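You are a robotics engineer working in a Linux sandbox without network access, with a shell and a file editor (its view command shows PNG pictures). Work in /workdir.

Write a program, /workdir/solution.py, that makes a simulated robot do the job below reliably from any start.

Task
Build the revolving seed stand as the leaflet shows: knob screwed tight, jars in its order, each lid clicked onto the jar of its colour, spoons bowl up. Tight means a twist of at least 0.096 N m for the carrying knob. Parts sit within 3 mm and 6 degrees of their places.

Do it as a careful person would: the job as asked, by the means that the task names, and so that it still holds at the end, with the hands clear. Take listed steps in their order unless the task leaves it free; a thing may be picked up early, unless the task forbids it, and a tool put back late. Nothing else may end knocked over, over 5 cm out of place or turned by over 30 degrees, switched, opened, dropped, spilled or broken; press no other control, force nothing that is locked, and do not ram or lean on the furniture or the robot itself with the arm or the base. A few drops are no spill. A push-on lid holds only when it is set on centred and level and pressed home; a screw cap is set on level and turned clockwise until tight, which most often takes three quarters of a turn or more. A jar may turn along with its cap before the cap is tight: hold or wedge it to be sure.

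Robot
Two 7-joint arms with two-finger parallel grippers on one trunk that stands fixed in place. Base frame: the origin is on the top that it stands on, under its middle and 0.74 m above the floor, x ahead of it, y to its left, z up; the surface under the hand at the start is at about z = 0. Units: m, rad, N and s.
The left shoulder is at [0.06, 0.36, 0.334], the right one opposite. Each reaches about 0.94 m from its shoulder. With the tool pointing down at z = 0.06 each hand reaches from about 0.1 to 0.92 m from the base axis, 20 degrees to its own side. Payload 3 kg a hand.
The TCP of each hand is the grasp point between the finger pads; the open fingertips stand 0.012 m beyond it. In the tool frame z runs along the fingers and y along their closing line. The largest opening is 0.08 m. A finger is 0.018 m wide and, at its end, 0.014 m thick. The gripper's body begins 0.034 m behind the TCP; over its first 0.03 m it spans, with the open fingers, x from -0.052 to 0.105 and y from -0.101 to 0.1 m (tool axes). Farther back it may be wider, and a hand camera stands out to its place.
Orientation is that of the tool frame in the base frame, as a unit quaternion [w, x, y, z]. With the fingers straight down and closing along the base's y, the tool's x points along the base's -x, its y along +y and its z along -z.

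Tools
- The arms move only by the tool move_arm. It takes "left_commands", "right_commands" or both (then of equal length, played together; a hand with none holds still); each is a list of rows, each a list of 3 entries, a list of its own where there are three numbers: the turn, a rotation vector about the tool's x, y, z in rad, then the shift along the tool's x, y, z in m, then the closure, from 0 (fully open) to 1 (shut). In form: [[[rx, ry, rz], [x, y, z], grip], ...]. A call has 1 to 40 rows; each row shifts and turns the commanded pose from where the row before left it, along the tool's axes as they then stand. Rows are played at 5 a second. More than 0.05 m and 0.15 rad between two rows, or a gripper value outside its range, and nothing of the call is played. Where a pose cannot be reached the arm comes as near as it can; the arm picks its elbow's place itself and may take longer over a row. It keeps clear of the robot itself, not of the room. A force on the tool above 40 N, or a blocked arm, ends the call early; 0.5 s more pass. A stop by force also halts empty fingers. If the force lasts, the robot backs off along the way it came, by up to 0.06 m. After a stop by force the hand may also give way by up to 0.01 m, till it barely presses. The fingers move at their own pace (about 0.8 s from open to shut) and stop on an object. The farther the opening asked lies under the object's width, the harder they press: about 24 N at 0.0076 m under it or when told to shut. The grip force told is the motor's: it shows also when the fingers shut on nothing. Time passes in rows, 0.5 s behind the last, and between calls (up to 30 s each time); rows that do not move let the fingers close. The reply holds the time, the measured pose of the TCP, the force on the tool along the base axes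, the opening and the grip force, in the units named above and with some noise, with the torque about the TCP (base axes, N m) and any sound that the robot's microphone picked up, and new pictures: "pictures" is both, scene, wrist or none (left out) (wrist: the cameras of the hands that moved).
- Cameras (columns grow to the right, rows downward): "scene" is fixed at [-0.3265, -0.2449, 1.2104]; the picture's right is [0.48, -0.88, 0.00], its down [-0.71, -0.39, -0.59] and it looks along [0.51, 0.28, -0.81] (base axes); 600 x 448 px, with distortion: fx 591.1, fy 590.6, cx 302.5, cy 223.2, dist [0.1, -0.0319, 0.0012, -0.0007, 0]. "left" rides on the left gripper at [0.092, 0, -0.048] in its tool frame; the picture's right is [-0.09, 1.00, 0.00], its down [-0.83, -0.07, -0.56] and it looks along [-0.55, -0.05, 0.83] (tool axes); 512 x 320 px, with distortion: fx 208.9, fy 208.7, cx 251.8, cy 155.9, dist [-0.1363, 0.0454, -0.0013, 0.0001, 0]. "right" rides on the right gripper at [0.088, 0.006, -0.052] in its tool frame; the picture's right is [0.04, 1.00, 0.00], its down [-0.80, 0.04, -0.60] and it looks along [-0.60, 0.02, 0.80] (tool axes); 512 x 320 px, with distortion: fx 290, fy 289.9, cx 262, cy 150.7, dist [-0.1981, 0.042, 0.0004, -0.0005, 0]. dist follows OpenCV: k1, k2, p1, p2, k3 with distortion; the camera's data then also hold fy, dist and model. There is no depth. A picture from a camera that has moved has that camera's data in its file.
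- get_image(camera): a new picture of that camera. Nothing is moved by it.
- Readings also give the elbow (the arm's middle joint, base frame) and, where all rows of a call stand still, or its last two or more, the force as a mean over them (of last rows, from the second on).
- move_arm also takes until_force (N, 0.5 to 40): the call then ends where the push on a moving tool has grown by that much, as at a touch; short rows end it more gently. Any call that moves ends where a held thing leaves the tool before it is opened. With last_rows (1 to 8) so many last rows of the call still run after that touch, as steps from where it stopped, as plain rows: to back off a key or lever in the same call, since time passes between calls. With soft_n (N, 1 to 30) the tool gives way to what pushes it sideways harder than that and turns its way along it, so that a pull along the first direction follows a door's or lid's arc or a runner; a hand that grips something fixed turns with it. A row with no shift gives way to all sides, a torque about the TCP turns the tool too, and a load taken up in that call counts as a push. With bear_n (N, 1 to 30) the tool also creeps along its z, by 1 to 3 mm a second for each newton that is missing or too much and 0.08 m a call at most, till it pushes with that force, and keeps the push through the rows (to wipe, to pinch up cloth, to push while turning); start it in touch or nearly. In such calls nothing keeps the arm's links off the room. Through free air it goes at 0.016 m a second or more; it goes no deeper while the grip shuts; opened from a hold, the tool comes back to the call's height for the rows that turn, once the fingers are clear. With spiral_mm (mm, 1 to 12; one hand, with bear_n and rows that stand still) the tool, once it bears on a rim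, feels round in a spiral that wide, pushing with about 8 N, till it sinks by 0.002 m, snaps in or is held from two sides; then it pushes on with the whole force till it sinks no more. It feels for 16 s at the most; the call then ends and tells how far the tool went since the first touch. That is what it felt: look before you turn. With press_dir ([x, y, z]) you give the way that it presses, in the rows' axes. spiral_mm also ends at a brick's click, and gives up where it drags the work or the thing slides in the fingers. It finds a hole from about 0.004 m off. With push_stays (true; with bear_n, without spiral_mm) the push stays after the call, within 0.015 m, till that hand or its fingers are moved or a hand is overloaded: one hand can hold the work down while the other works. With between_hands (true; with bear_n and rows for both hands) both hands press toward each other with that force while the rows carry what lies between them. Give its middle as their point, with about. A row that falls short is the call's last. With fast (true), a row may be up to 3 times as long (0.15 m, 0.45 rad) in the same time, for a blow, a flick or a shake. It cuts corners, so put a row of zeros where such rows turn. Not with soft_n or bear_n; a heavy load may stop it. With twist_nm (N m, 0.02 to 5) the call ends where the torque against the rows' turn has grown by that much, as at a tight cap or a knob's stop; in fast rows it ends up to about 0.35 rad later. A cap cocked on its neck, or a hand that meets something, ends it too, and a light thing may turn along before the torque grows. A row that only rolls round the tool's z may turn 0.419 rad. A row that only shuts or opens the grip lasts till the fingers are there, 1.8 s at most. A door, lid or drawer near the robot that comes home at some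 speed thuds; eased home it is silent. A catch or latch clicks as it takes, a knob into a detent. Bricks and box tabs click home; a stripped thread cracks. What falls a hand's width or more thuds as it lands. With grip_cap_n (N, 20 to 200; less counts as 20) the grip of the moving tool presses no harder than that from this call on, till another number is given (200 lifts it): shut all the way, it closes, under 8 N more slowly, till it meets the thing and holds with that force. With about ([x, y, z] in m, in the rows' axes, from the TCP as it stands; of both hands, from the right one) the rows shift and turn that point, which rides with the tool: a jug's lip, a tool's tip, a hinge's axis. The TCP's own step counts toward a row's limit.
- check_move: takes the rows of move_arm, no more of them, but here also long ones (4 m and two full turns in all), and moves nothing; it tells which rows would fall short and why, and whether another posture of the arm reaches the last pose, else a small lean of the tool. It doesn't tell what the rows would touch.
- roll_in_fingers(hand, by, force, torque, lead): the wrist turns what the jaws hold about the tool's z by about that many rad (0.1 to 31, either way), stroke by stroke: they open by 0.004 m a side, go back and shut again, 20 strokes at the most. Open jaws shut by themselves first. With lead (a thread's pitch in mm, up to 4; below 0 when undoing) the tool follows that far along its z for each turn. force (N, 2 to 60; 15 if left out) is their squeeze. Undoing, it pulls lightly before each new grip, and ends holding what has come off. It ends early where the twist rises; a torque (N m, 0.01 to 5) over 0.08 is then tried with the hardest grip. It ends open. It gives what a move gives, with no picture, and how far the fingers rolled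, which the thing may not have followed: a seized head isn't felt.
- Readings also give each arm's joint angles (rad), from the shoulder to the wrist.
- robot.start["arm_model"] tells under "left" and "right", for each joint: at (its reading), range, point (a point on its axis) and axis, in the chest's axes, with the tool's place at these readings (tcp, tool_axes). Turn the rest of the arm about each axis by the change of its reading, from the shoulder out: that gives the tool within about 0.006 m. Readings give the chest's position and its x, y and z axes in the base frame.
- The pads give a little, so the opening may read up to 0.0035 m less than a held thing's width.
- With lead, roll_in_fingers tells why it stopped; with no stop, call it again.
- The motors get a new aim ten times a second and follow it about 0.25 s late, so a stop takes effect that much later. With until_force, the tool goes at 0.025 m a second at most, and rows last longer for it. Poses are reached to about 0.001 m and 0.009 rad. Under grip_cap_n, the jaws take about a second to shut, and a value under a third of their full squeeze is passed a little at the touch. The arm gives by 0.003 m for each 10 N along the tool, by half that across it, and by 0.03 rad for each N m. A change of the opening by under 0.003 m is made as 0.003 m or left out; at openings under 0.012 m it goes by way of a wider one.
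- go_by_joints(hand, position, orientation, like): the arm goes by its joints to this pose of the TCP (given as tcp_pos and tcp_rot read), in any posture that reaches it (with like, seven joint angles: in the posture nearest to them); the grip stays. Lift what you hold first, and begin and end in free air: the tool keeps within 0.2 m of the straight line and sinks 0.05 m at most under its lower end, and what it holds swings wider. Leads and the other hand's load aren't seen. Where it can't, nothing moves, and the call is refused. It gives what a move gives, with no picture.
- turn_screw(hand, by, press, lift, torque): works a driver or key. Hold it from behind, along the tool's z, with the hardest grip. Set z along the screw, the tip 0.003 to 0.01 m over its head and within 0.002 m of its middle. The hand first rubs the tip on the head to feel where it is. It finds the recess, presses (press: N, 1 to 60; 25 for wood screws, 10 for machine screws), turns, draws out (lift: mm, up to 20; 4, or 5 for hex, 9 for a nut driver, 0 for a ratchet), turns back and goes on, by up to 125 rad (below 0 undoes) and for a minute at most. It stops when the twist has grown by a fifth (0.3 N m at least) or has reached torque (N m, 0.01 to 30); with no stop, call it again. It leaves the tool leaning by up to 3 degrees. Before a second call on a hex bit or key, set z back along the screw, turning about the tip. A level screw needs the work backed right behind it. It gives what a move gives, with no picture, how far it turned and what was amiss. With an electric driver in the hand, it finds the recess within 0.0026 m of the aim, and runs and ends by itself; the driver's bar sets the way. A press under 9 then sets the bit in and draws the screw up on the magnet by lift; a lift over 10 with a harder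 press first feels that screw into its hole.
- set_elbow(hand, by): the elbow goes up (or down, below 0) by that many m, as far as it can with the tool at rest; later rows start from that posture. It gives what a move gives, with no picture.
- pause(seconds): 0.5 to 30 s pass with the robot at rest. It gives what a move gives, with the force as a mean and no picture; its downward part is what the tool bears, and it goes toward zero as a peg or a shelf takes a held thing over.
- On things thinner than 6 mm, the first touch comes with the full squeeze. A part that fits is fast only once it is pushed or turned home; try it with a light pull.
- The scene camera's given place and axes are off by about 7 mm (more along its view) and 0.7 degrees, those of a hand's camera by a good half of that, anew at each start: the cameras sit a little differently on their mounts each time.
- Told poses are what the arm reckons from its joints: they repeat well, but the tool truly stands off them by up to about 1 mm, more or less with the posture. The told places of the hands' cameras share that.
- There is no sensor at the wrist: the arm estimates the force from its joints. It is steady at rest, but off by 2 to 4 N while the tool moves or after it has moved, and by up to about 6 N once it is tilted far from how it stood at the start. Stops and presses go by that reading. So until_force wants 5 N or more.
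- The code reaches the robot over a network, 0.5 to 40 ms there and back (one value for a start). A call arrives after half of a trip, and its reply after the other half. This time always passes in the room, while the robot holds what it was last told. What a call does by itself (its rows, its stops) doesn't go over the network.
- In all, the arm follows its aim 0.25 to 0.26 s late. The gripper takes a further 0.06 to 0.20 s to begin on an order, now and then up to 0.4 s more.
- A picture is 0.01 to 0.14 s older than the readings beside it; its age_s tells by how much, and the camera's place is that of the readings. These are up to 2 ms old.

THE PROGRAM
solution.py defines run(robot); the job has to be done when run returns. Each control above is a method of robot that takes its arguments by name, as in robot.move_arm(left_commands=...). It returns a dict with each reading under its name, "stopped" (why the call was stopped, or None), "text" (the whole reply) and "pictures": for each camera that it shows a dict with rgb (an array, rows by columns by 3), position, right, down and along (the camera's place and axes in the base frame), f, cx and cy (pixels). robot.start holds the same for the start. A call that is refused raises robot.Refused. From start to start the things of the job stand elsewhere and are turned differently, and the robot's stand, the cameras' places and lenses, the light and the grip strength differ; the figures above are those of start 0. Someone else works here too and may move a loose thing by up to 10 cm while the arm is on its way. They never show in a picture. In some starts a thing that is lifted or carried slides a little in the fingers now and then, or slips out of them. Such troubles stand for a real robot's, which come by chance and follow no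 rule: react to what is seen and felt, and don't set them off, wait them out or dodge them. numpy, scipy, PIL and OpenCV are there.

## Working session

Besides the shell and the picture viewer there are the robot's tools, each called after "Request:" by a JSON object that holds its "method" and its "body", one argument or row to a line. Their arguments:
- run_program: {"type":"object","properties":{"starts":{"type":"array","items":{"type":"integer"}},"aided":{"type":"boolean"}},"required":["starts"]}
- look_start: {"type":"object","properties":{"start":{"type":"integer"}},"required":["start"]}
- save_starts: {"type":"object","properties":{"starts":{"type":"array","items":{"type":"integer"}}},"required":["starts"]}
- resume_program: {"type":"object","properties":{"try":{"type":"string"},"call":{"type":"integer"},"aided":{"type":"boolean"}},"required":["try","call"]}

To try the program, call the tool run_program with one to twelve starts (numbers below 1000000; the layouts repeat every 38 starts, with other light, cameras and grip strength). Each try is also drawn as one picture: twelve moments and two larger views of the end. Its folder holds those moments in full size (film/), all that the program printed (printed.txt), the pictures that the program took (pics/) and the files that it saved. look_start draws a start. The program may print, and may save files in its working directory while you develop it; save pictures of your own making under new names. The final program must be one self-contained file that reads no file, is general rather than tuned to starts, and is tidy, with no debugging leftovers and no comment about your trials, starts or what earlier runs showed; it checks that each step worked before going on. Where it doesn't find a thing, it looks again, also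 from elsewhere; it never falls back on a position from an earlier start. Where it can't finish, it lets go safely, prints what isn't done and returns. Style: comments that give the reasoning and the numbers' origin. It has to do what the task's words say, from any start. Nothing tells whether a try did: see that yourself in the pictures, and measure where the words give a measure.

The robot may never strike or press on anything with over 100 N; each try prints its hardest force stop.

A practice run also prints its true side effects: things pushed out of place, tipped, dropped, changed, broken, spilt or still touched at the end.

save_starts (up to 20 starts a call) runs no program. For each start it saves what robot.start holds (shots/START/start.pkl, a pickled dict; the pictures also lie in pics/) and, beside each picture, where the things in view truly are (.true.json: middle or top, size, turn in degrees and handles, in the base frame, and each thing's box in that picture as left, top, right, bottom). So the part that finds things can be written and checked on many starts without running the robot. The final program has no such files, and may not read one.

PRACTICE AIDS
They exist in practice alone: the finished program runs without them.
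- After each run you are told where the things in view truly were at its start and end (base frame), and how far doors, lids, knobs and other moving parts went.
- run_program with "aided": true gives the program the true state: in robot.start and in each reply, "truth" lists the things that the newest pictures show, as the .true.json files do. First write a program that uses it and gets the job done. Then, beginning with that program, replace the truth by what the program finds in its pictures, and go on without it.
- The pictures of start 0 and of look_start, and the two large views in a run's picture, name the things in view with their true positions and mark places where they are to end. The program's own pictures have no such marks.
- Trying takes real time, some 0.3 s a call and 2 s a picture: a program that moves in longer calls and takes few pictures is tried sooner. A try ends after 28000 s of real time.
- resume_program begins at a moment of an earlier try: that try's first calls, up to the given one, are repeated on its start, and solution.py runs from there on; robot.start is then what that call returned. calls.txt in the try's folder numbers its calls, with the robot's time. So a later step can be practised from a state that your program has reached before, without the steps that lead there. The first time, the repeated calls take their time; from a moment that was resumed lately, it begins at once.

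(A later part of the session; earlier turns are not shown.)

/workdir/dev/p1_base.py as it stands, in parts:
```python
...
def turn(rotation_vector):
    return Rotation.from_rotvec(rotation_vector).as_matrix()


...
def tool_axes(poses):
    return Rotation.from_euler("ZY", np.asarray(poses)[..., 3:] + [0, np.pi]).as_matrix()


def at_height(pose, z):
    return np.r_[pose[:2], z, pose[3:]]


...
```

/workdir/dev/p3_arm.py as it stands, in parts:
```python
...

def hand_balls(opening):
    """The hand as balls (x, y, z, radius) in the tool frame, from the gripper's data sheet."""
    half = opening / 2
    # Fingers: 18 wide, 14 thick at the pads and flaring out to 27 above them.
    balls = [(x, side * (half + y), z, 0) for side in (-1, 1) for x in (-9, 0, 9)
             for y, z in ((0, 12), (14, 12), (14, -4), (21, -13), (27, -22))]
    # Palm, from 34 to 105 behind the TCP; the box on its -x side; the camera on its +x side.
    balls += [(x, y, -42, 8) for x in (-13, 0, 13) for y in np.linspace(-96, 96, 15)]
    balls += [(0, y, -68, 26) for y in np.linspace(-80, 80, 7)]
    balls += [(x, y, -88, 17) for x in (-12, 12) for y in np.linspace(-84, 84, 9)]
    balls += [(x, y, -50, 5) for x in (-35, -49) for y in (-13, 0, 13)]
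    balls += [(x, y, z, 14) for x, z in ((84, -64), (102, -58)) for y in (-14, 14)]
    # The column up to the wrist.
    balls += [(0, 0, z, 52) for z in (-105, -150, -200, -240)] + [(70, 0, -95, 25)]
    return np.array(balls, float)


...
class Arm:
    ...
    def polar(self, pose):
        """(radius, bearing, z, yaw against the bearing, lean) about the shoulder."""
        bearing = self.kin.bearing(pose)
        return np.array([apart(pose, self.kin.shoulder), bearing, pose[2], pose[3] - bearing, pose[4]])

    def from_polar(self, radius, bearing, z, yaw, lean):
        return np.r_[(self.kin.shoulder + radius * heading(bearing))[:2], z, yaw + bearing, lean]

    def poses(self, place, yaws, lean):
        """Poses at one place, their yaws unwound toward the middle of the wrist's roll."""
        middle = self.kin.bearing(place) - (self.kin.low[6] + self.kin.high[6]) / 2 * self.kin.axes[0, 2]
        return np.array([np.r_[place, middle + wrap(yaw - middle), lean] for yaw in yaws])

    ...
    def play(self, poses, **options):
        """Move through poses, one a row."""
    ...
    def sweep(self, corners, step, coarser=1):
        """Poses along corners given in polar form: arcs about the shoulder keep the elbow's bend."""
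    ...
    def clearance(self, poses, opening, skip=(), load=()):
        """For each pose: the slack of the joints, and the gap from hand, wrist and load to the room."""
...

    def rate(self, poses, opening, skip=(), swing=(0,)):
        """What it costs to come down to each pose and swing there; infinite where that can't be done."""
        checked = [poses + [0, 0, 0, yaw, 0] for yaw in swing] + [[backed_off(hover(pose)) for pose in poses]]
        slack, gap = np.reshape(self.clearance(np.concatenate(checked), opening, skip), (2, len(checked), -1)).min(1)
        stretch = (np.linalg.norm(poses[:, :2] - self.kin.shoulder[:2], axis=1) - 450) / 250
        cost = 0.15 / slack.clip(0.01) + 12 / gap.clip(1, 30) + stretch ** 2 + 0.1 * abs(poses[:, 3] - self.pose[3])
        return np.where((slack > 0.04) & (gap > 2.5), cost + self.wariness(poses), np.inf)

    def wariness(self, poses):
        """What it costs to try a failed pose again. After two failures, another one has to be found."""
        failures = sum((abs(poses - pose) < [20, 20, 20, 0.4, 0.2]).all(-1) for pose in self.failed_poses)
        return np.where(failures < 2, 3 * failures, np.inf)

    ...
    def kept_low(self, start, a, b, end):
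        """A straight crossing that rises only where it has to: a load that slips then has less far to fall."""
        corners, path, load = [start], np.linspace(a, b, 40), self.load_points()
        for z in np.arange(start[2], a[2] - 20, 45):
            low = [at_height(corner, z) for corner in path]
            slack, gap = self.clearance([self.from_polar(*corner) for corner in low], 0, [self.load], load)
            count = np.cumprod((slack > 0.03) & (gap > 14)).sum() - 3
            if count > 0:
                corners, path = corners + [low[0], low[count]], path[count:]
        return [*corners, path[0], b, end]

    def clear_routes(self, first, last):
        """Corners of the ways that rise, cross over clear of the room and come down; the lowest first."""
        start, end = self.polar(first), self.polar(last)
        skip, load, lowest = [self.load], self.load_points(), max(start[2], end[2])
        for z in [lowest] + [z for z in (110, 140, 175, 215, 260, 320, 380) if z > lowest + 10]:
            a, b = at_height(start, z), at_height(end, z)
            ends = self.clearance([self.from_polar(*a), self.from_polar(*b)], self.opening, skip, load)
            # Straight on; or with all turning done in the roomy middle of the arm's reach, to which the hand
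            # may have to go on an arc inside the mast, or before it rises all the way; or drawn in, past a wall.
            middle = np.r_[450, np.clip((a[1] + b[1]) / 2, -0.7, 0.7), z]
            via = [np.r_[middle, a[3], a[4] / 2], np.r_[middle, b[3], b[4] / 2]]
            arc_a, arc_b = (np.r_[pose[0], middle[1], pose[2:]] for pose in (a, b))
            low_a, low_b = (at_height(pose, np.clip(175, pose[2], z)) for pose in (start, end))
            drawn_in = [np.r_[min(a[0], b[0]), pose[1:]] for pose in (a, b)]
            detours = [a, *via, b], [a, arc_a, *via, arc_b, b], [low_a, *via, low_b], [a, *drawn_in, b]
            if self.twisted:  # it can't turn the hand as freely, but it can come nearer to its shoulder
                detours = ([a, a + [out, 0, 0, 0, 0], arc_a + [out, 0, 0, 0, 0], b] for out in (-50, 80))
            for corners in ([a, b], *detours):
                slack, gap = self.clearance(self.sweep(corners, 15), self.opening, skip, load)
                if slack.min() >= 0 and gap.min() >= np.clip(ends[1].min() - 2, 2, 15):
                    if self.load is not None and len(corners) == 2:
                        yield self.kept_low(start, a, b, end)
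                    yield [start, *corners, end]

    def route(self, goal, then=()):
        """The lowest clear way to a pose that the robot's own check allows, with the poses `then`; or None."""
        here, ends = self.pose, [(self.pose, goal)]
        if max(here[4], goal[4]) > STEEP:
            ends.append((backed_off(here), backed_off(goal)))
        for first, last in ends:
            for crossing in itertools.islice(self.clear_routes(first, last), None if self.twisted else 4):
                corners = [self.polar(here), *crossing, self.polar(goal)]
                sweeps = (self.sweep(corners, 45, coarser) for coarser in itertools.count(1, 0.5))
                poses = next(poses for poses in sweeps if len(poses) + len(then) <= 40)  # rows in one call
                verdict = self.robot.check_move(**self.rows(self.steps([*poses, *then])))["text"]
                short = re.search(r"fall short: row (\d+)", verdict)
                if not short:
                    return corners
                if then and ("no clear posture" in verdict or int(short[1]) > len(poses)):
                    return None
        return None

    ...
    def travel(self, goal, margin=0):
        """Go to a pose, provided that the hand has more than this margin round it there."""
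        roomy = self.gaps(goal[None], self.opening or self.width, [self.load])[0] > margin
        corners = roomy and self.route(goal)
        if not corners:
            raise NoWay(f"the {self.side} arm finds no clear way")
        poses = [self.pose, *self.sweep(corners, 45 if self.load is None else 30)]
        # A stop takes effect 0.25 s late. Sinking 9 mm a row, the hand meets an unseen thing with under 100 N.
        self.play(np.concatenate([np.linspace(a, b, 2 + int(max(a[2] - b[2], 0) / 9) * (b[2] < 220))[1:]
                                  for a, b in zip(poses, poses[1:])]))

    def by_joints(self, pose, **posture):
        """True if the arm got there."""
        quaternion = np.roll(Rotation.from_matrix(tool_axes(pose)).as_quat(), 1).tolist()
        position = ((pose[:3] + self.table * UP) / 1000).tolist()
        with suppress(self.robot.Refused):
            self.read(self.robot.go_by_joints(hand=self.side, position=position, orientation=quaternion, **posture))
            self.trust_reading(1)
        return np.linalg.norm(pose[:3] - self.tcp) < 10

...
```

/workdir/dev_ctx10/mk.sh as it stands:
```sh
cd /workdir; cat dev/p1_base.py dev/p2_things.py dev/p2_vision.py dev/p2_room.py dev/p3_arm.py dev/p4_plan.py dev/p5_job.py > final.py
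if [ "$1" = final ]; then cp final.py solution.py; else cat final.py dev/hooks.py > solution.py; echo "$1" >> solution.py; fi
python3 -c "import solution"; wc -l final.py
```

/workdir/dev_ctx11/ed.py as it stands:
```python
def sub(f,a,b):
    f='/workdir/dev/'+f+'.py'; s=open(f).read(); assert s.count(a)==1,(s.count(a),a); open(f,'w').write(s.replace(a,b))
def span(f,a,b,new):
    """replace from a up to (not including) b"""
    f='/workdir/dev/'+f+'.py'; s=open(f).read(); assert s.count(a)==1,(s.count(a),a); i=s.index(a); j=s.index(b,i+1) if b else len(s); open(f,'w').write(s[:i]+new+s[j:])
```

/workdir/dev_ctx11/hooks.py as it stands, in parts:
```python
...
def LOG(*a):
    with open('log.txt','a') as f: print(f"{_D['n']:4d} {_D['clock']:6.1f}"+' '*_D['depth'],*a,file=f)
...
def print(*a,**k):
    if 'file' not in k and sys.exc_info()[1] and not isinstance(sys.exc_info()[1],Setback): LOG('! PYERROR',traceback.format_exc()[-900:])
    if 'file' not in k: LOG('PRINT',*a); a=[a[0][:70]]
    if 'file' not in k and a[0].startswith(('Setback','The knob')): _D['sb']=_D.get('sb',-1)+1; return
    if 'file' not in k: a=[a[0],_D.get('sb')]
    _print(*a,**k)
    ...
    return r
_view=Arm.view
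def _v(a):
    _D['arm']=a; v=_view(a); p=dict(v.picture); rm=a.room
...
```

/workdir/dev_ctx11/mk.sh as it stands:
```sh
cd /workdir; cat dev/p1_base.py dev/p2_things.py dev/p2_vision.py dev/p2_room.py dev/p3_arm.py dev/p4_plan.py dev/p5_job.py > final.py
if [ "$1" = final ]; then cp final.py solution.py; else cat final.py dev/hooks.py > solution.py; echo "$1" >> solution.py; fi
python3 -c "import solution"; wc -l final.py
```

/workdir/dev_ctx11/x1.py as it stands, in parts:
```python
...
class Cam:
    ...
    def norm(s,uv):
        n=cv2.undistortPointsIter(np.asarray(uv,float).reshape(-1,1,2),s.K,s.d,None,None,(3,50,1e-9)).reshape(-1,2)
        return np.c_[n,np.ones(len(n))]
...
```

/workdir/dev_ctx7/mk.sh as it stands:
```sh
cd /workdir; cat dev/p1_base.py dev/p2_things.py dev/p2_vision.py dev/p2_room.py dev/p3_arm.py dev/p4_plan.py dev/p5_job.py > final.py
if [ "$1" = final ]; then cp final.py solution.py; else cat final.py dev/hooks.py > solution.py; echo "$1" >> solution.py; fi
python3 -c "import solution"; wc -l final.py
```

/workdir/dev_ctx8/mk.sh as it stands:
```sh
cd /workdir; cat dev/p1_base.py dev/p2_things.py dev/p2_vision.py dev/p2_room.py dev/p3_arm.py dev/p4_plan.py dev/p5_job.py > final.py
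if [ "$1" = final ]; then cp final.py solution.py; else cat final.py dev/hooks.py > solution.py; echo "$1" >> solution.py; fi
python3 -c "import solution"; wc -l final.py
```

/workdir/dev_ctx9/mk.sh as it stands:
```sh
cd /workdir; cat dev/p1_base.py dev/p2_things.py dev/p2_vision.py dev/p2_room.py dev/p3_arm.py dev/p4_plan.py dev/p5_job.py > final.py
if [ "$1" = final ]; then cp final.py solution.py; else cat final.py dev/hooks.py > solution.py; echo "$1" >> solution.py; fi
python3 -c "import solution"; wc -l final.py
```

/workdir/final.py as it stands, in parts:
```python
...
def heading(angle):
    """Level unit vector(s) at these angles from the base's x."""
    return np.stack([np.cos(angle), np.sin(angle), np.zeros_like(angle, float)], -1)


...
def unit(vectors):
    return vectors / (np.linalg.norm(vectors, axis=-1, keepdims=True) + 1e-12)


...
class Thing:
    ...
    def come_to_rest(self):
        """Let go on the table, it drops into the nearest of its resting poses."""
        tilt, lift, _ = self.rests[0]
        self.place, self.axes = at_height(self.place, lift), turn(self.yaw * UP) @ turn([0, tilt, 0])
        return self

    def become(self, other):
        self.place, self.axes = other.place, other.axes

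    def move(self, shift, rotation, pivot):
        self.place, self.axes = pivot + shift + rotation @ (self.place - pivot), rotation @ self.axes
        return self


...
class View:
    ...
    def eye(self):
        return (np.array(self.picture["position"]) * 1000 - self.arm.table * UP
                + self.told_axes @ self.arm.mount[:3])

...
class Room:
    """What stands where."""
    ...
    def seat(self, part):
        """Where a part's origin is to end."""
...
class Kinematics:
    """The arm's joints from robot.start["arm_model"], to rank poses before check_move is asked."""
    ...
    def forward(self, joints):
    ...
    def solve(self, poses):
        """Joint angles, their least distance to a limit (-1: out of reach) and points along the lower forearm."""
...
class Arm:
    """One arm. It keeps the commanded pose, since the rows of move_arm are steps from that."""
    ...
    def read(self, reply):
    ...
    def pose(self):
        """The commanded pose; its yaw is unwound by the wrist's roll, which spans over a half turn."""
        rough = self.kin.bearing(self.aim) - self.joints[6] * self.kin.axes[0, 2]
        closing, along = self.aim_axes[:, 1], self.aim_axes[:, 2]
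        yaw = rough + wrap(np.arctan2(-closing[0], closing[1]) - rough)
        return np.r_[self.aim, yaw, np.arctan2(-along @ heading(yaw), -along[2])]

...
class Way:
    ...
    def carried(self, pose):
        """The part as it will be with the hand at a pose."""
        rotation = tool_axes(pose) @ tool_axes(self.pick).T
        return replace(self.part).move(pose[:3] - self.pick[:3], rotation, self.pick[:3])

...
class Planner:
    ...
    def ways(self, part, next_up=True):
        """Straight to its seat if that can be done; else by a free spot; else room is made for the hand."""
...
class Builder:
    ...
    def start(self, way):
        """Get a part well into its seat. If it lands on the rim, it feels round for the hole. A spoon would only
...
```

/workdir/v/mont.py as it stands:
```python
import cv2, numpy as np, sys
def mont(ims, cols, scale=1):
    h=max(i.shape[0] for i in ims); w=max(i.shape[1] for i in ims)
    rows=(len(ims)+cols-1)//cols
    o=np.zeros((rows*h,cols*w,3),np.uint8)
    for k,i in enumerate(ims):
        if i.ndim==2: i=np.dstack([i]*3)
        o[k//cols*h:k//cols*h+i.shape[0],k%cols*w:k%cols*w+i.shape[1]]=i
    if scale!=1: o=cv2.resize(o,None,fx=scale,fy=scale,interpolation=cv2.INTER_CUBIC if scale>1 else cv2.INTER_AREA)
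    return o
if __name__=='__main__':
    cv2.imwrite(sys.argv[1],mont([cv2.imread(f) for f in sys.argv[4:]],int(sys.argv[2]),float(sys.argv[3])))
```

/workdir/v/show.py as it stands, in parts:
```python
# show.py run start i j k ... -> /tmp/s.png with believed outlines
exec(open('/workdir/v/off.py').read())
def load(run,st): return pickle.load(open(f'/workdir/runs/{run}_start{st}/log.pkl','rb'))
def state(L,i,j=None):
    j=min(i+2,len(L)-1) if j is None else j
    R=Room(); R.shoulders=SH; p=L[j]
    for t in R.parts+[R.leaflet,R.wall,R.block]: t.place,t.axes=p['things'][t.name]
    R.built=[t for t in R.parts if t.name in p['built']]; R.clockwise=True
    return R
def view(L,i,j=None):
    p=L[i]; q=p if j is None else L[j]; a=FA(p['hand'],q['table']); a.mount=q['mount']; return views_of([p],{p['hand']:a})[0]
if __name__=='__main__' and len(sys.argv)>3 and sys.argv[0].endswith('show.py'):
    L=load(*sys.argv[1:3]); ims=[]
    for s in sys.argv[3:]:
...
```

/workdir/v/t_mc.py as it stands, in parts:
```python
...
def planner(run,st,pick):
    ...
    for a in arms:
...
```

```bash
cd /workdir && cat v/t_all.py | head -50; cat v/off.py | head -50; cat > /tmp/k.py <<'E'
import sys,pickle,numpy as np
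sys.path.insert(0,'/workdir')
import final as F
np.set_printoptions(precision=2,suppress=True,linewidth=200)
s=pickle.load(open('shots/19/start.pkl','rb'))
k=F.Kinematics(s['arm_model']['left'],s['chest position'])
q=np.array([[1.525, 1.251, -1.094, 2.389, 0.492, 0.747, -1.407]])
tcp,tool,pts,ax=k.forward(q)
print(tcp,pts[0,3],pts[0,4],ax[0,5], 'bulge',pts[0,4]-75*ax[0,5]*np.sign(k.axes[5,1]*k.shoulder[1]))
cl,al=tool[0][:,1],tool[0][:,2]
yaw=np.arctan2(-cl[0],cl[1]); lean=np.arctan2(-al@F.heading(yaw),-al[2])
print(yaw,lean)
j,sl,fa=k.solve(np.r_[tcp[0],yaw,lean]); print(j,sl,fa)
top=np.array([387,157,90.]); print(np.linalg.norm(fa[0]-top,axis=1), np.linalg.norm(pts[0,4]-top))
d=top-pts[0,4]; print('in link5: along forearm',d@ax[0,4],' along j6',d@ax[0,5],' third',d@np.cross(ax[0,4],ax[0,5]))
print(k.low,k.high)
E
python3 /tmp/k.py; grep leant runs/05[234]*/log.txt | grep -v start66 | cut -c1-220
```

```text
# plan a whole build offline from the first calibrated state (check_move stubbed)
exec(open('/workdir/v/t_mc.py').read().split("if __name__=='__main__' and")[0])
for a in sys.argv[1:]:
    run,st=a.split('_'); L=load(run,st); n=[p['n'] for p in L if 'foot' in p['built'] or p['load']][5]; R,P=planner(run,st,lambda p:p['n']<=n); R.built=[R.foot]; out=[]; t0=time.time()
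    for t in R.parts[1:]:
        o=['T']
        with suppress(Exception): o=solve(R,P,t)
        out.append(t.name.split()[-1]+':'+''.join(o)); t.place,t.axes=R.seat(t),np.eye(3); R.built.append(t)
    print(a,f'{time.time()-t0:.0f}s',*out,flush=True)
import pickle,time,sys,os
sys.path.insert(0,'/workdir/v')
for f in ('p1_base','p2_things','p2_vision','p2_room','p3_arm'): exec(compile(open(f'/workdir/dev/{f}.py').read(),f'/workdir/dev/{f}.py','exec'))
from mont import mont
np.set_printoptions(precision=2,suppress=True,linewidth=200)
class FA:
    def __init__(s,side,table=-5.): s.side=side; s.mount=np.zeros(6); s.table=table
def views_of(L,arms):
    out=[]
    for p in L:
        a=arms[p['hand']]
        if isinstance(p['tcp'],tuple): a.tcp,a.axes,a.width=p['tcp'][0]*1000-a.table*UP,p['tcp'][1],p.get('w',.08)*1000
        else: a.tcp,a.axes,a.width=p['tcp']-a.table*UP,p['axes'],p['w']
        out.append(View(a,p))
    return out
NAMES={'iron stand foot':'foot','thrust bearing':'bearing','turning dish':'dish','spacer sleeve':'sleeve','jar plate':'plate','carrying knob':'knob','seed spoon':'spoon','steel canister lid':'canister'}
def tname(n): return NAMES.get(n,n.replace('seed ','').replace('jar lid','lid'))
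def draw(view,things,k=2,others=()):
    im=cv2.resize(view.picture['rgb'][...,::-1],None,fx=k,fy=k,interpolation=cv2.INTER_CUBIC); im[cv2.resize(view.clear,None,fx=k,fy=k)<.5,0]=160
    for t in things:
        if t.place is None: continue
        P,n=view.outline([t],[o for o in others if o is not t])
        for q in (view.project(P).clip(-99,999)+.5)*k-.5: cv2.circle(im,(int(q[0]*8),int(q[1]*8)),5,(0,0,255),-1,cv2.LINE_AA,3)
    return im[::-1,::-1]
SH=[np.array([60,360,334.]),np.array([60,-360,334.])]
[[487.18 399.88  51.39]] [147.44  51.78 397.43] [426.31 230.68 186.51] [0.07 0.61 0.79] bulge [421.03 185.2  127.1 ]
-1.413775676469679 0.9324460571883442
[[ 0.19  0.48  0.    2.33 -1.03  1.08 -0.36]] [0.71] [[[408.16 252.98 219.89]
  [475.1  279.42 240.97]
  [435.03 287.19 308.09]
  [394.97 294.96 375.21]]]
[162.89 213.41 258.5  316.92] 127.62464851393625
in link5: along forearm 17.68945557024296  along j6 -123.88504273447391  third 25.057513336276074
[-2.86 -1.73 -2.86  0.1  -2.86 -0.58 -3.65] [2.86 1.73 2.86 3.04 2.86 3.12 2.08]
runs/052_start71/log.txt: 810  524.2   . l 14  [463.2 331.4  49. ] F [-1. -2. -1.] M 0.03 w 28.8 26.0 the left forearm leant on something, up to 11 N | stopped in row 2 (left hand): the arm was blocked; the commanded pos
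runs/053_start78/log.txt:1389 1274.0  . r 1  [ 228.6 -521.   283.5] F [ 3.  2. -3.] M 0.33 w 79.9 0.0 the right wrist leant on something, up to 4 N | hardest press of base, trunk or arm so far: 38 N
runs/054_start78/log.txt: 808  683.4   . r 6 {'until_force': 7} [502.5 284.8  49.8] F [-1.  1.  2.] M 0.06 w 28.8 25.0 the right forearm leant on something, up to 19 N
runs/054_start78/log.txt: 809  685.3   . r 7 {'until_force': 7} [503.8 287.6  46.9] F [0. 2. 2.] M -0.05 w 28.8 25.2 the right forearm leant on something, up to 41 N | hardest press of base, trunk or arm so far: 41 N
runs/054_start78/log.txt: 810  686.5   . r 1  [503.4 288.3  46.8] F [0. 2. 1.] M -0.09 w 46.8 0.1 the right forearm leant on something, up to 44 N | hardest press of base, trunk or arm so far: 44 N
runs/054_start78/log.txt: 811  687.6   . r 3  [503.3 281.7  70.8] F [-1.  0.  1.] M 0.09 w 46.8 0.2 the right forearm leant on something, up to 43 N | hardest press of base, trunk or arm so far: 44 N
```

```bash
cd /workdir && cp -r dev dev_ctx12 && cat > /tmp/e.py <<'E'
import sys; sys.path.insert(0,'/workdir/dev'); from ed import *
sub('p3_arm','''    def rate(self, poses, opening, skip=(), swing=(0,)):
''','''    def exposed(self, poses, skip=()):
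        """For each pose, whether the wrist of a low, leaning hand might meet something after all.

        The arm picks its elbow's place itself, which rolls the wrist's housing round the hand by up to about a
        radian from where Kinematics has it. Over 210 mm, its 70 mm clear even the knob on the stand.
        """
        places, along = poses[:, None, :3], tool_axes(poses)[..., 2]
        housing = self.kin.solve(poses)[2][:, :2] - places
        centres = places + np.concatenate([housing @ turn(roll * along) for roll in (-1.1, -0.55, 0.55, 1.1)], 1)
        near = self.room.gap(centres, [self.load, *skip], wary=False, allowance=np.inf) < 75
        return (near & (centres[..., 2] < 210)).any(1) & (not self.twisted)

    def rate(self, poses, opening, skip=(), swing=(0,)):
''')
sub('p3_arm','''        return np.where((slack > 0.04) & (gap > 2.5), cost + self.wariness(poses), np.inf)
''','''        cost += 6 * self.exposed(poses, skip) + self.wariness(poses)
        return np.where((slack > 0.04) & (gap > 2.5), cost, np.inf)
''')
sub('p3_arm','''            slack, gap = self.clearance([self.from_polar(*corner) for corner in low], 0, [self.load], load)
            count = np.cumprod((slack > 0.03) & (gap > 14)).sum() - 3
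''','''            poses = np.array([self.from_polar(*corner) for corner in low])
            slack, gap = self.clearance(poses, 0, [self.load], load)
            count = np.cumprod((slack > 0.03) & (gap > 14) & ~self.exposed(poses)).sum() - 3
''')
sub('p3_arm','''    def clear_routes(self, first, last):
        """Corners of the ways that rise, cross over clear of the room and come down; the lowest first."""
        start, end = self.polar(first), self.polar(last)
''','''    def clear_routes(self, first, last, exposed):
        """Corners of the ways that rise, cross over clear of the room and come down; the lowest first.

        They either do or don't expose the wrist; a mere step aside for a picture doesn't count as that.
        """
        start, end, far = self.polar(first), self.polar(last), wrist_travel(at_height(last - first, 0)) > 110
''')
sub('p3_arm','''                slack, gap = self.clearance(self.sweep(corners, 15), self.opening, skip, load)
                if slack.min() >= 0 and gap.min() >= np.clip(ends[1].min() - 2, 2, 15):
''','''                poses = self.sweep(corners, 15)
                slack, gap = self.clearance(poses, self.opening, skip, load)
                if (slack.min() >= 0 and gap.min() >= np.clip(ends[1].min() - 2, 2, 15)
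                        and exposed == (far and self.exposed(poses).any())):
''')
sub('p3_arm','''        for first, last in ends:
            for crossing in itertools.islice(self.clear_routes(first, last), None if self.twisted else 4):
''','''        for exposed, (first, last) in itertools.product((False, True), ends):
            for crossing in itertools.islice(self.clear_routes(first, last, exposed), None if self.twisted else 4):
''')
span('p3_arm','''        poses = [self.pose, *self.sweep(corners, 45 if self.load is None else 30)]''','''    def by_joints''','''        poses = np.array([self.pose, *self.sweep(corners, 45 if self.load is None else 30)])
        # A stop takes effect 0.25 s late. At 9 mm a row, a sinking hand or an exposed wrist meets
        # an unforeseen thing with under 100 N.
        steps = np.diff(poses, axis=0)
        slow = np.where(self.exposed(poses[1:]), wrist_travel(steps), (-steps[:, 2]).clip(0) * (poses[1:, 2] < 220))
        self.play(np.concatenate([np.linspace(a, b, 2 + int(length / 9))[1:]
                                  for a, b, length in zip(poses, poses[1:], slow)]))

''')
sub('p3_arm','''def hand_balls(opening):''','''def wrist_travel(steps):
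    """About how far changes of pose move the wrist, 200 mm behind the TCP."""
    return np.linalg.norm(steps * [1, 1, 1, 200, 200], axis=-1)


def hand_balls(opening):''')
E
cat dev/ed.py; python3 /tmp/e.py; grep -n "def travel" -A22 dev/p3_arm.py; cat v/t_mc.py | head -60; sed -n 80,120p dev/hooks.py | cut -c1-200
```

```text
def sub(f,a,b):
    f='/workdir/dev/'+f+'.py'; s=open(f).read(); assert s.count(a)==1,(s.count(a),a); open(f,'w').write(s.replace(a,b))
def span(f,a,b,new):
    """replace from a up to (not including) b"""
    f='/workdir/dev/'+f+'.py'; s=open(f).read(); assert s.count(a)==1,(s.count(a),a); i=s.index(a); j=s.index(b,i+1) if b else len(s); open(f,'w').write(s[:i]+new+s[j:])
383:    def travel(self, goal, margin=0):
384-        """Go to a pose, provided that the hand has more than this margin round it there."""
385-        roomy = self.gaps(goal[None], self.opening or self.width, [self.load])[0] > margin
386-        corners = roomy and self.route(goal)
387-        if not corners:
388-            raise NoWay(f"the {self.side} arm finds no clear way")
389-        poses = np.array([self.pose, *self.sweep(corners, 45 if self.load is None else 30)])
390-        # A stop takes effect 0.25 s late. At 9 mm a row, a sinking hand or an exposed wrist meets
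391-        # an unforeseen thing with under 100 N.
392-        steps = np.diff(poses, axis=0)
393-        slow = np.where(self.exposed(poses[1:]), wrist_travel(steps), (-steps[:, 2]).clip(0) * (poses[1:, 2] < 220))
394-        self.play(np.concatenate([np.linspace(a, b, 2 + int(length / 9))[1:]
395-                                  for a, b, length in zip(poses, poses[1:], slow)]))
396-
397-    def by_joints(self, pose, **posture):
398-        """True if the arm got there."""
399-        quaternion = np.roll(Rotation.from_matrix(tool_axes(pose)).as_quat(), 1).tolist()
400-        position = ((pose[:3] + self.table * UP) / 1000).tolist()
401-        with suppress(self.robot.Refused):
402-            self.read(self.robot.go_by_joints(hand=self.side, position=position, orientation=quaternion, **posture))
403-            self.trust_reading(1)
404-        return np.linalg.norm(pose[:3] - self.tcp) < 10
405-
# Monte Carlo: can a lying spoon be recovered?
exec(open('/workdir/v/show.py').read().split("if __name__")[0]); exec(compile(open('/workdir/dev/p4_plan.py').read(),'/workdir/dev/p4_plan.py','exec'))
class RB:
    def check_move(s,**k): return {'text':'ok'}
def planner(run,st,pick):
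    L=load(run,st); i=[k for k,p in enumerate(L) if pick(p)][-1]; R=state(L,i,i); R.shoulders=[]; rb=RB(); rb.start=pickle.load(open(f'/workdir/shots/{int(st)%38}/start.pkl','rb'))
    arms=[Arm(rb,h,R) for h in('left','right')]
    for a in arms:
        a.calibrated=True; a.setup_cost=0; g=a.from_polar(280,.8*a.outward,380,0,0); a.aim=a.tcp=g[:3]; a.aim_axes=a.axes=tool_axes(g); a.joints=a.kin.solve(g)[0][0]
    R.spread=np.max([AROUND@p[0] for n,p in L[20]['things'].items() if p[0] is not None and n not in('leaflet','wall')],0).clip(0)
    R.spread=L[i].get('spread',R.spread)
    return R,Planner(R,arms)
def solve(R,P,t,steps=7):
    o=[]
    for _ in range(steps):
        w=next(P.ways(t),None)
        if w is None: return o+['FAIL']
        o.append(('S' if w.to_seat else 'M' if w.part in R.built else 'r' if w.width else 'd')+f'{w.pick[4]:.1f}'+('' if w.part is t else w.part.name))
        if w.to_seat: return o
        if w.part in R.built:
            for b in R.built: b.move(w.drop[:3]-w.pick[:3],np.eye(3),0)
        else: w.part.become(w.carried(w.drop).come_to_rest())
    return o+['LONG']
if __name__=='__main__' and sys.argv[0].endswith('t_mc.py'):
  for a in sys.argv[2:]:
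    run,st,k=(a+'_14').split('_')[:3]; k=int(k); rng=np.random.default_rng(int(st)); R,P=planner(run,st,lambda p:len(p['built'])==k); t=R.parts[k]; src=R.block.place if k>11 else R.foot.place; n=0; out=[]; t0=time.time(); was=[replace(b) for b in R.built]
    while n<int(sys.argv[1]):
        for b,w in zip(R.built,was): b.become(w)
        c=src+rng.random()*(R.foot.place-src)+rng.normal(0,45 if k>11 else 100,3); t.axes=turn(rng.random()*6.28*UP)@turn([0,np.pi/2 if t not in R.lids else rng.choice([0,0,np.pi,np.pi/2]),0]); t.place=c-t.shape.height/2*t.axes[:,2]; t.come_to_rest()
        if R.gap(t.surface,[t]+R.built[1:]*(k>8),wary=False).min()<=0: continue
        n+=1; d=apart(t.middle,R.foot.place); b=R.block.local(t.middle)[:2].round(); lf=R.leaflet.local(t.middle)[0]; o=solve(R,P,t)
        out.append(''.join(x[0] for x in o) if o[-1][0]=='S' else f'[{n} {" ".join(o)} d{d:.0f} b{b} l{lf:.0f}]')
    print(a,f'{time.time()-t0:.0f}s',*out,flush=True)
def _s(s,t,v,tr):
    o=list(_sight(s,t,v,tr))
    if t.tumbled and o: LOG('< sight',t.name,[(round(float(a),2),b.middle.round().astype(int).tolist(),round(np.degrees(b.tilt))) for a,b in sorted(o,key=lambda x:-x[0])[:3]])
    return o
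Room.sightings=_s
DROPS={}  # name -> (height, lean): let it fall once, to practise the recovery
_lift=Builder.lift
def _l(s,arm):
    _lift(arm); part=arm.load
    if part.name in DROPS:
        z,lean=DROPS.pop(part.name); spot=s.planner.free_spots(replace(part,shape=KNOB,axes=turn([0,1.5,0])))[0]
        poses=arm.poses(at_height(spot,z),ANY_YAW,lean); c,pose=best_pose(arm,poses,arm.rate(poses,60,[part]),True)
        LOG('! TEST DROP',part.name,pose,c); arm.travel(pose); arm.load=None; arm.grip(70); part.place=None; part.tumbled=True
        arm.line(at_height(arm.pose,220)); arm.line(np.r_[arm.pose[:4],0]); raise Setback('test drop')
Builder.lift=_l
_init=Builder.__init__
STATE=None
def _i(s,r):
    if STATE: r.start={**STATE['start'],**r.start}
    _init(s,r); _D['B']=s; _D['arm']=s.arms[0]; rm=s.room
    if not STATE: return
    for t in rm.parts+[rm.leaflet,rm.wall,rm.block]:
        p,a=STATE['things'][t.name]; t.place=None if p is None else np.array(p); t.axes=np.array(a)
    rm.built=[t for t in rm.parts if t.name in STATE['built']]; s.clicked=list(rm.built); rm.clockwise=STATE['cw']; rm.spread=np.array(STATE['spread'])
    for a in s.arms:
        if a.side in STATE: a.mount=np.array(STATE[a.side][0]); a.table=STATE[a.side][1]; a.calibrated=True; a.read(r.start); a.trust_reading(1)
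Builder.__init__=_i
_run=run
def run(robot):
    try: _run(_Robot(robot))
    except BaseException: LOG('! CRASH',traceback.format_exc()); raise
    finally: LOG('< cpu',round(time.process_time())); pickle.dump(_D['pics'],open('log.pkl','wb'))
```

```bash
cd /workdir && cat > v/t_exp.py <<'E'
# whole plan offline; marks exposed picks (P) / drops (D); OLD=1 plans without the exposure cost
exec(open('/workdir/v/t_mc.py').read().split("if __name__=='__main__' and")[0])
_ex=Arm.exposed
if os.environ.get('OLD'): Arm.exposed=lambda s,p,k=():np.zeros(len(p),bool)
for a in sys.argv[1:]:
    run,st=a.split('_'); L=load(run,st); n=[p['n'] for p in L if 'foot' in p['built'] or p['load']][5]; R,P=planner(run,st,lambda p:p['n']<=n); R.built=[R.foot]; out=[]; t0=time.time()
    for t in R.parts[1:]:
        o=''
        for _ in range(6):
            if t.place is None: o+='?'; break
            w=next(P.ways(t),None)
            if w is None: o+='FAIL'; break
            o+=('S' if w.to_seat else 'M' if w.part in R.built else 'r' if w.width else 'd')
            if w.drop is None: o+='T'; break
            e=_ex(w.arm,np.array([w.pick,w.drop]),[w.part]); o+='<P>'*int(e[0])+'<D>'*int(e[1])
            if w.to_seat: break
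            if w.part in R.built:
                for b in R.built: b.move(w.drop[:3]-w.pick[:3],np.eye(3),0)
            else: w.part.become(w.carried(w.drop).come_to_rest())
        if o!='S': out.append(t.name.split()[-1]+':'+o)
        t.place,t.axes=R.seat(t),np.eye(3); R.built.append(t)
    print(a,f'{time.time()-t0:.0f}s',*out,flush=True)
E
nproc; S=$(ls -d runs/05[234]_start* | sed 's/runs\///; s/start//' ); (OLD=1 OMP_NUM_THREADS=1 timeout 560 python3 v/t_exp.py $S > /tmp/old.txt 2>&1 &) ; OMP_NUM_THREADS=1 timeout 560 python3 v/t_exp.py $S > /tmp/new.txt 2>&1; paste -d'|' /tmp/old.txt <(cut -d' ' -f2- /tmp/new.txt) | cut -c1-170
```

```text
2
052_54 17s knob:rrS|23s knob:rrS
052_65 11s knob:r<P><D>S lid:S<P>|15s knob:r<P>S
052_66 123s bearing:rS knob:r<P>S lid:S<P>|122s bearing:rS knob:r<P>S
052_67 14s knob:rrS|18s knob:rrS
052_68 10s bearing:? knob:rS|14s bearing:? knob:rS
052_69 16s bearing:S<P> knob:rrS lid:rS|22s knob:rrS lid:rS
052_70 37s knob:rr<D>S lid:rS|44s knob:rrS lid:rS
052_71 21s knob:rrS|29s knob:rrS
052_72 15s bearing:r<P>S knob:r<P>S|18s bearing:rS knob:r<P>S
052_73 18s dish:S<P> knob:rrS lid:rS|20s knob:rrS lid:rS
052_74 15s dish:S<P> knob:r<P>rS|19s knob:rrS
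052_75 13s bearing:r<P><D>S<D> dish:S<D> knob:rS|18s bearing:r<P><D>S knob:rS
053_66 119s bearing:rS knob:r<P>S lid:S<P>|121s bearing:rS knob:r<P>S
053_71 21s knob:rrS|25s knob:rrS
053_76 11s bearing:r<P>S knob:rS|14s bearing:rS knob:rS
053_77 13s knob:rr<D>S|17s knob:rrS
053_78 62s knob:rrS|
053_79 18s bearing:r<P><D>S knob:rrS|
```

```bash
cd /workdir && cat > /tmp/e.py <<'E'
import sys; sys.path.insert(0,'/workdir/dev'); from ed import *
sub('hooks','''_view=Arm.view
''','''_send=Arm.send
def _sd(a,*p,**k):
    try: return _send(a,*p,**k)
    finally:
        if abs(a.pose[4])>.3 and a.tcp[2]<200 and not a.twisted:
            _,_,pts,ax=a.kin.forward(a.joints[None]); inw=-ax[0,5]*np.sign(a.kin.axes[5,1]*a.kin.shoulder[1]); m=a.kin.solve(a.pose)[2][0]
            g=a.room.gap(np.array([pts[0,4]+75*inw,pts[0,4]]),[a.load],wary=False,allowance=np.inf).min()
            LOG('. WR',f'{a.pose[4]:.2f} {np.arccos(np.clip(inw@unit(m[0]-m[1]),-1,1)):.2f} {g:.0f}',int(a.exposed(a.pose[None])[0]))
Arm.send=_sd
_view=Arm.view
''')
E
python3 /tmp/e.py; sh dev/mk.sh ""; awk 'length>120' final.py | head; cat >> /tmp/k.py <<'E'
class RB: start=s
R=F.Room(); a=F.Arm(RB,'left',R); R.foot.place=np.array([387,157,0.])
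print('exposed',a.exposed(np.array([np.r_[tcp[0],yaw,lean],np.r_[tcp[0]+[0,0,35],yaw,lean],np.r_[tcp[0]+[0,0,70],yaw,lean]])))
E
python3 /tmp/k.py | tail -1
```

```text
2153 final.py
exposed [ True False False]
```

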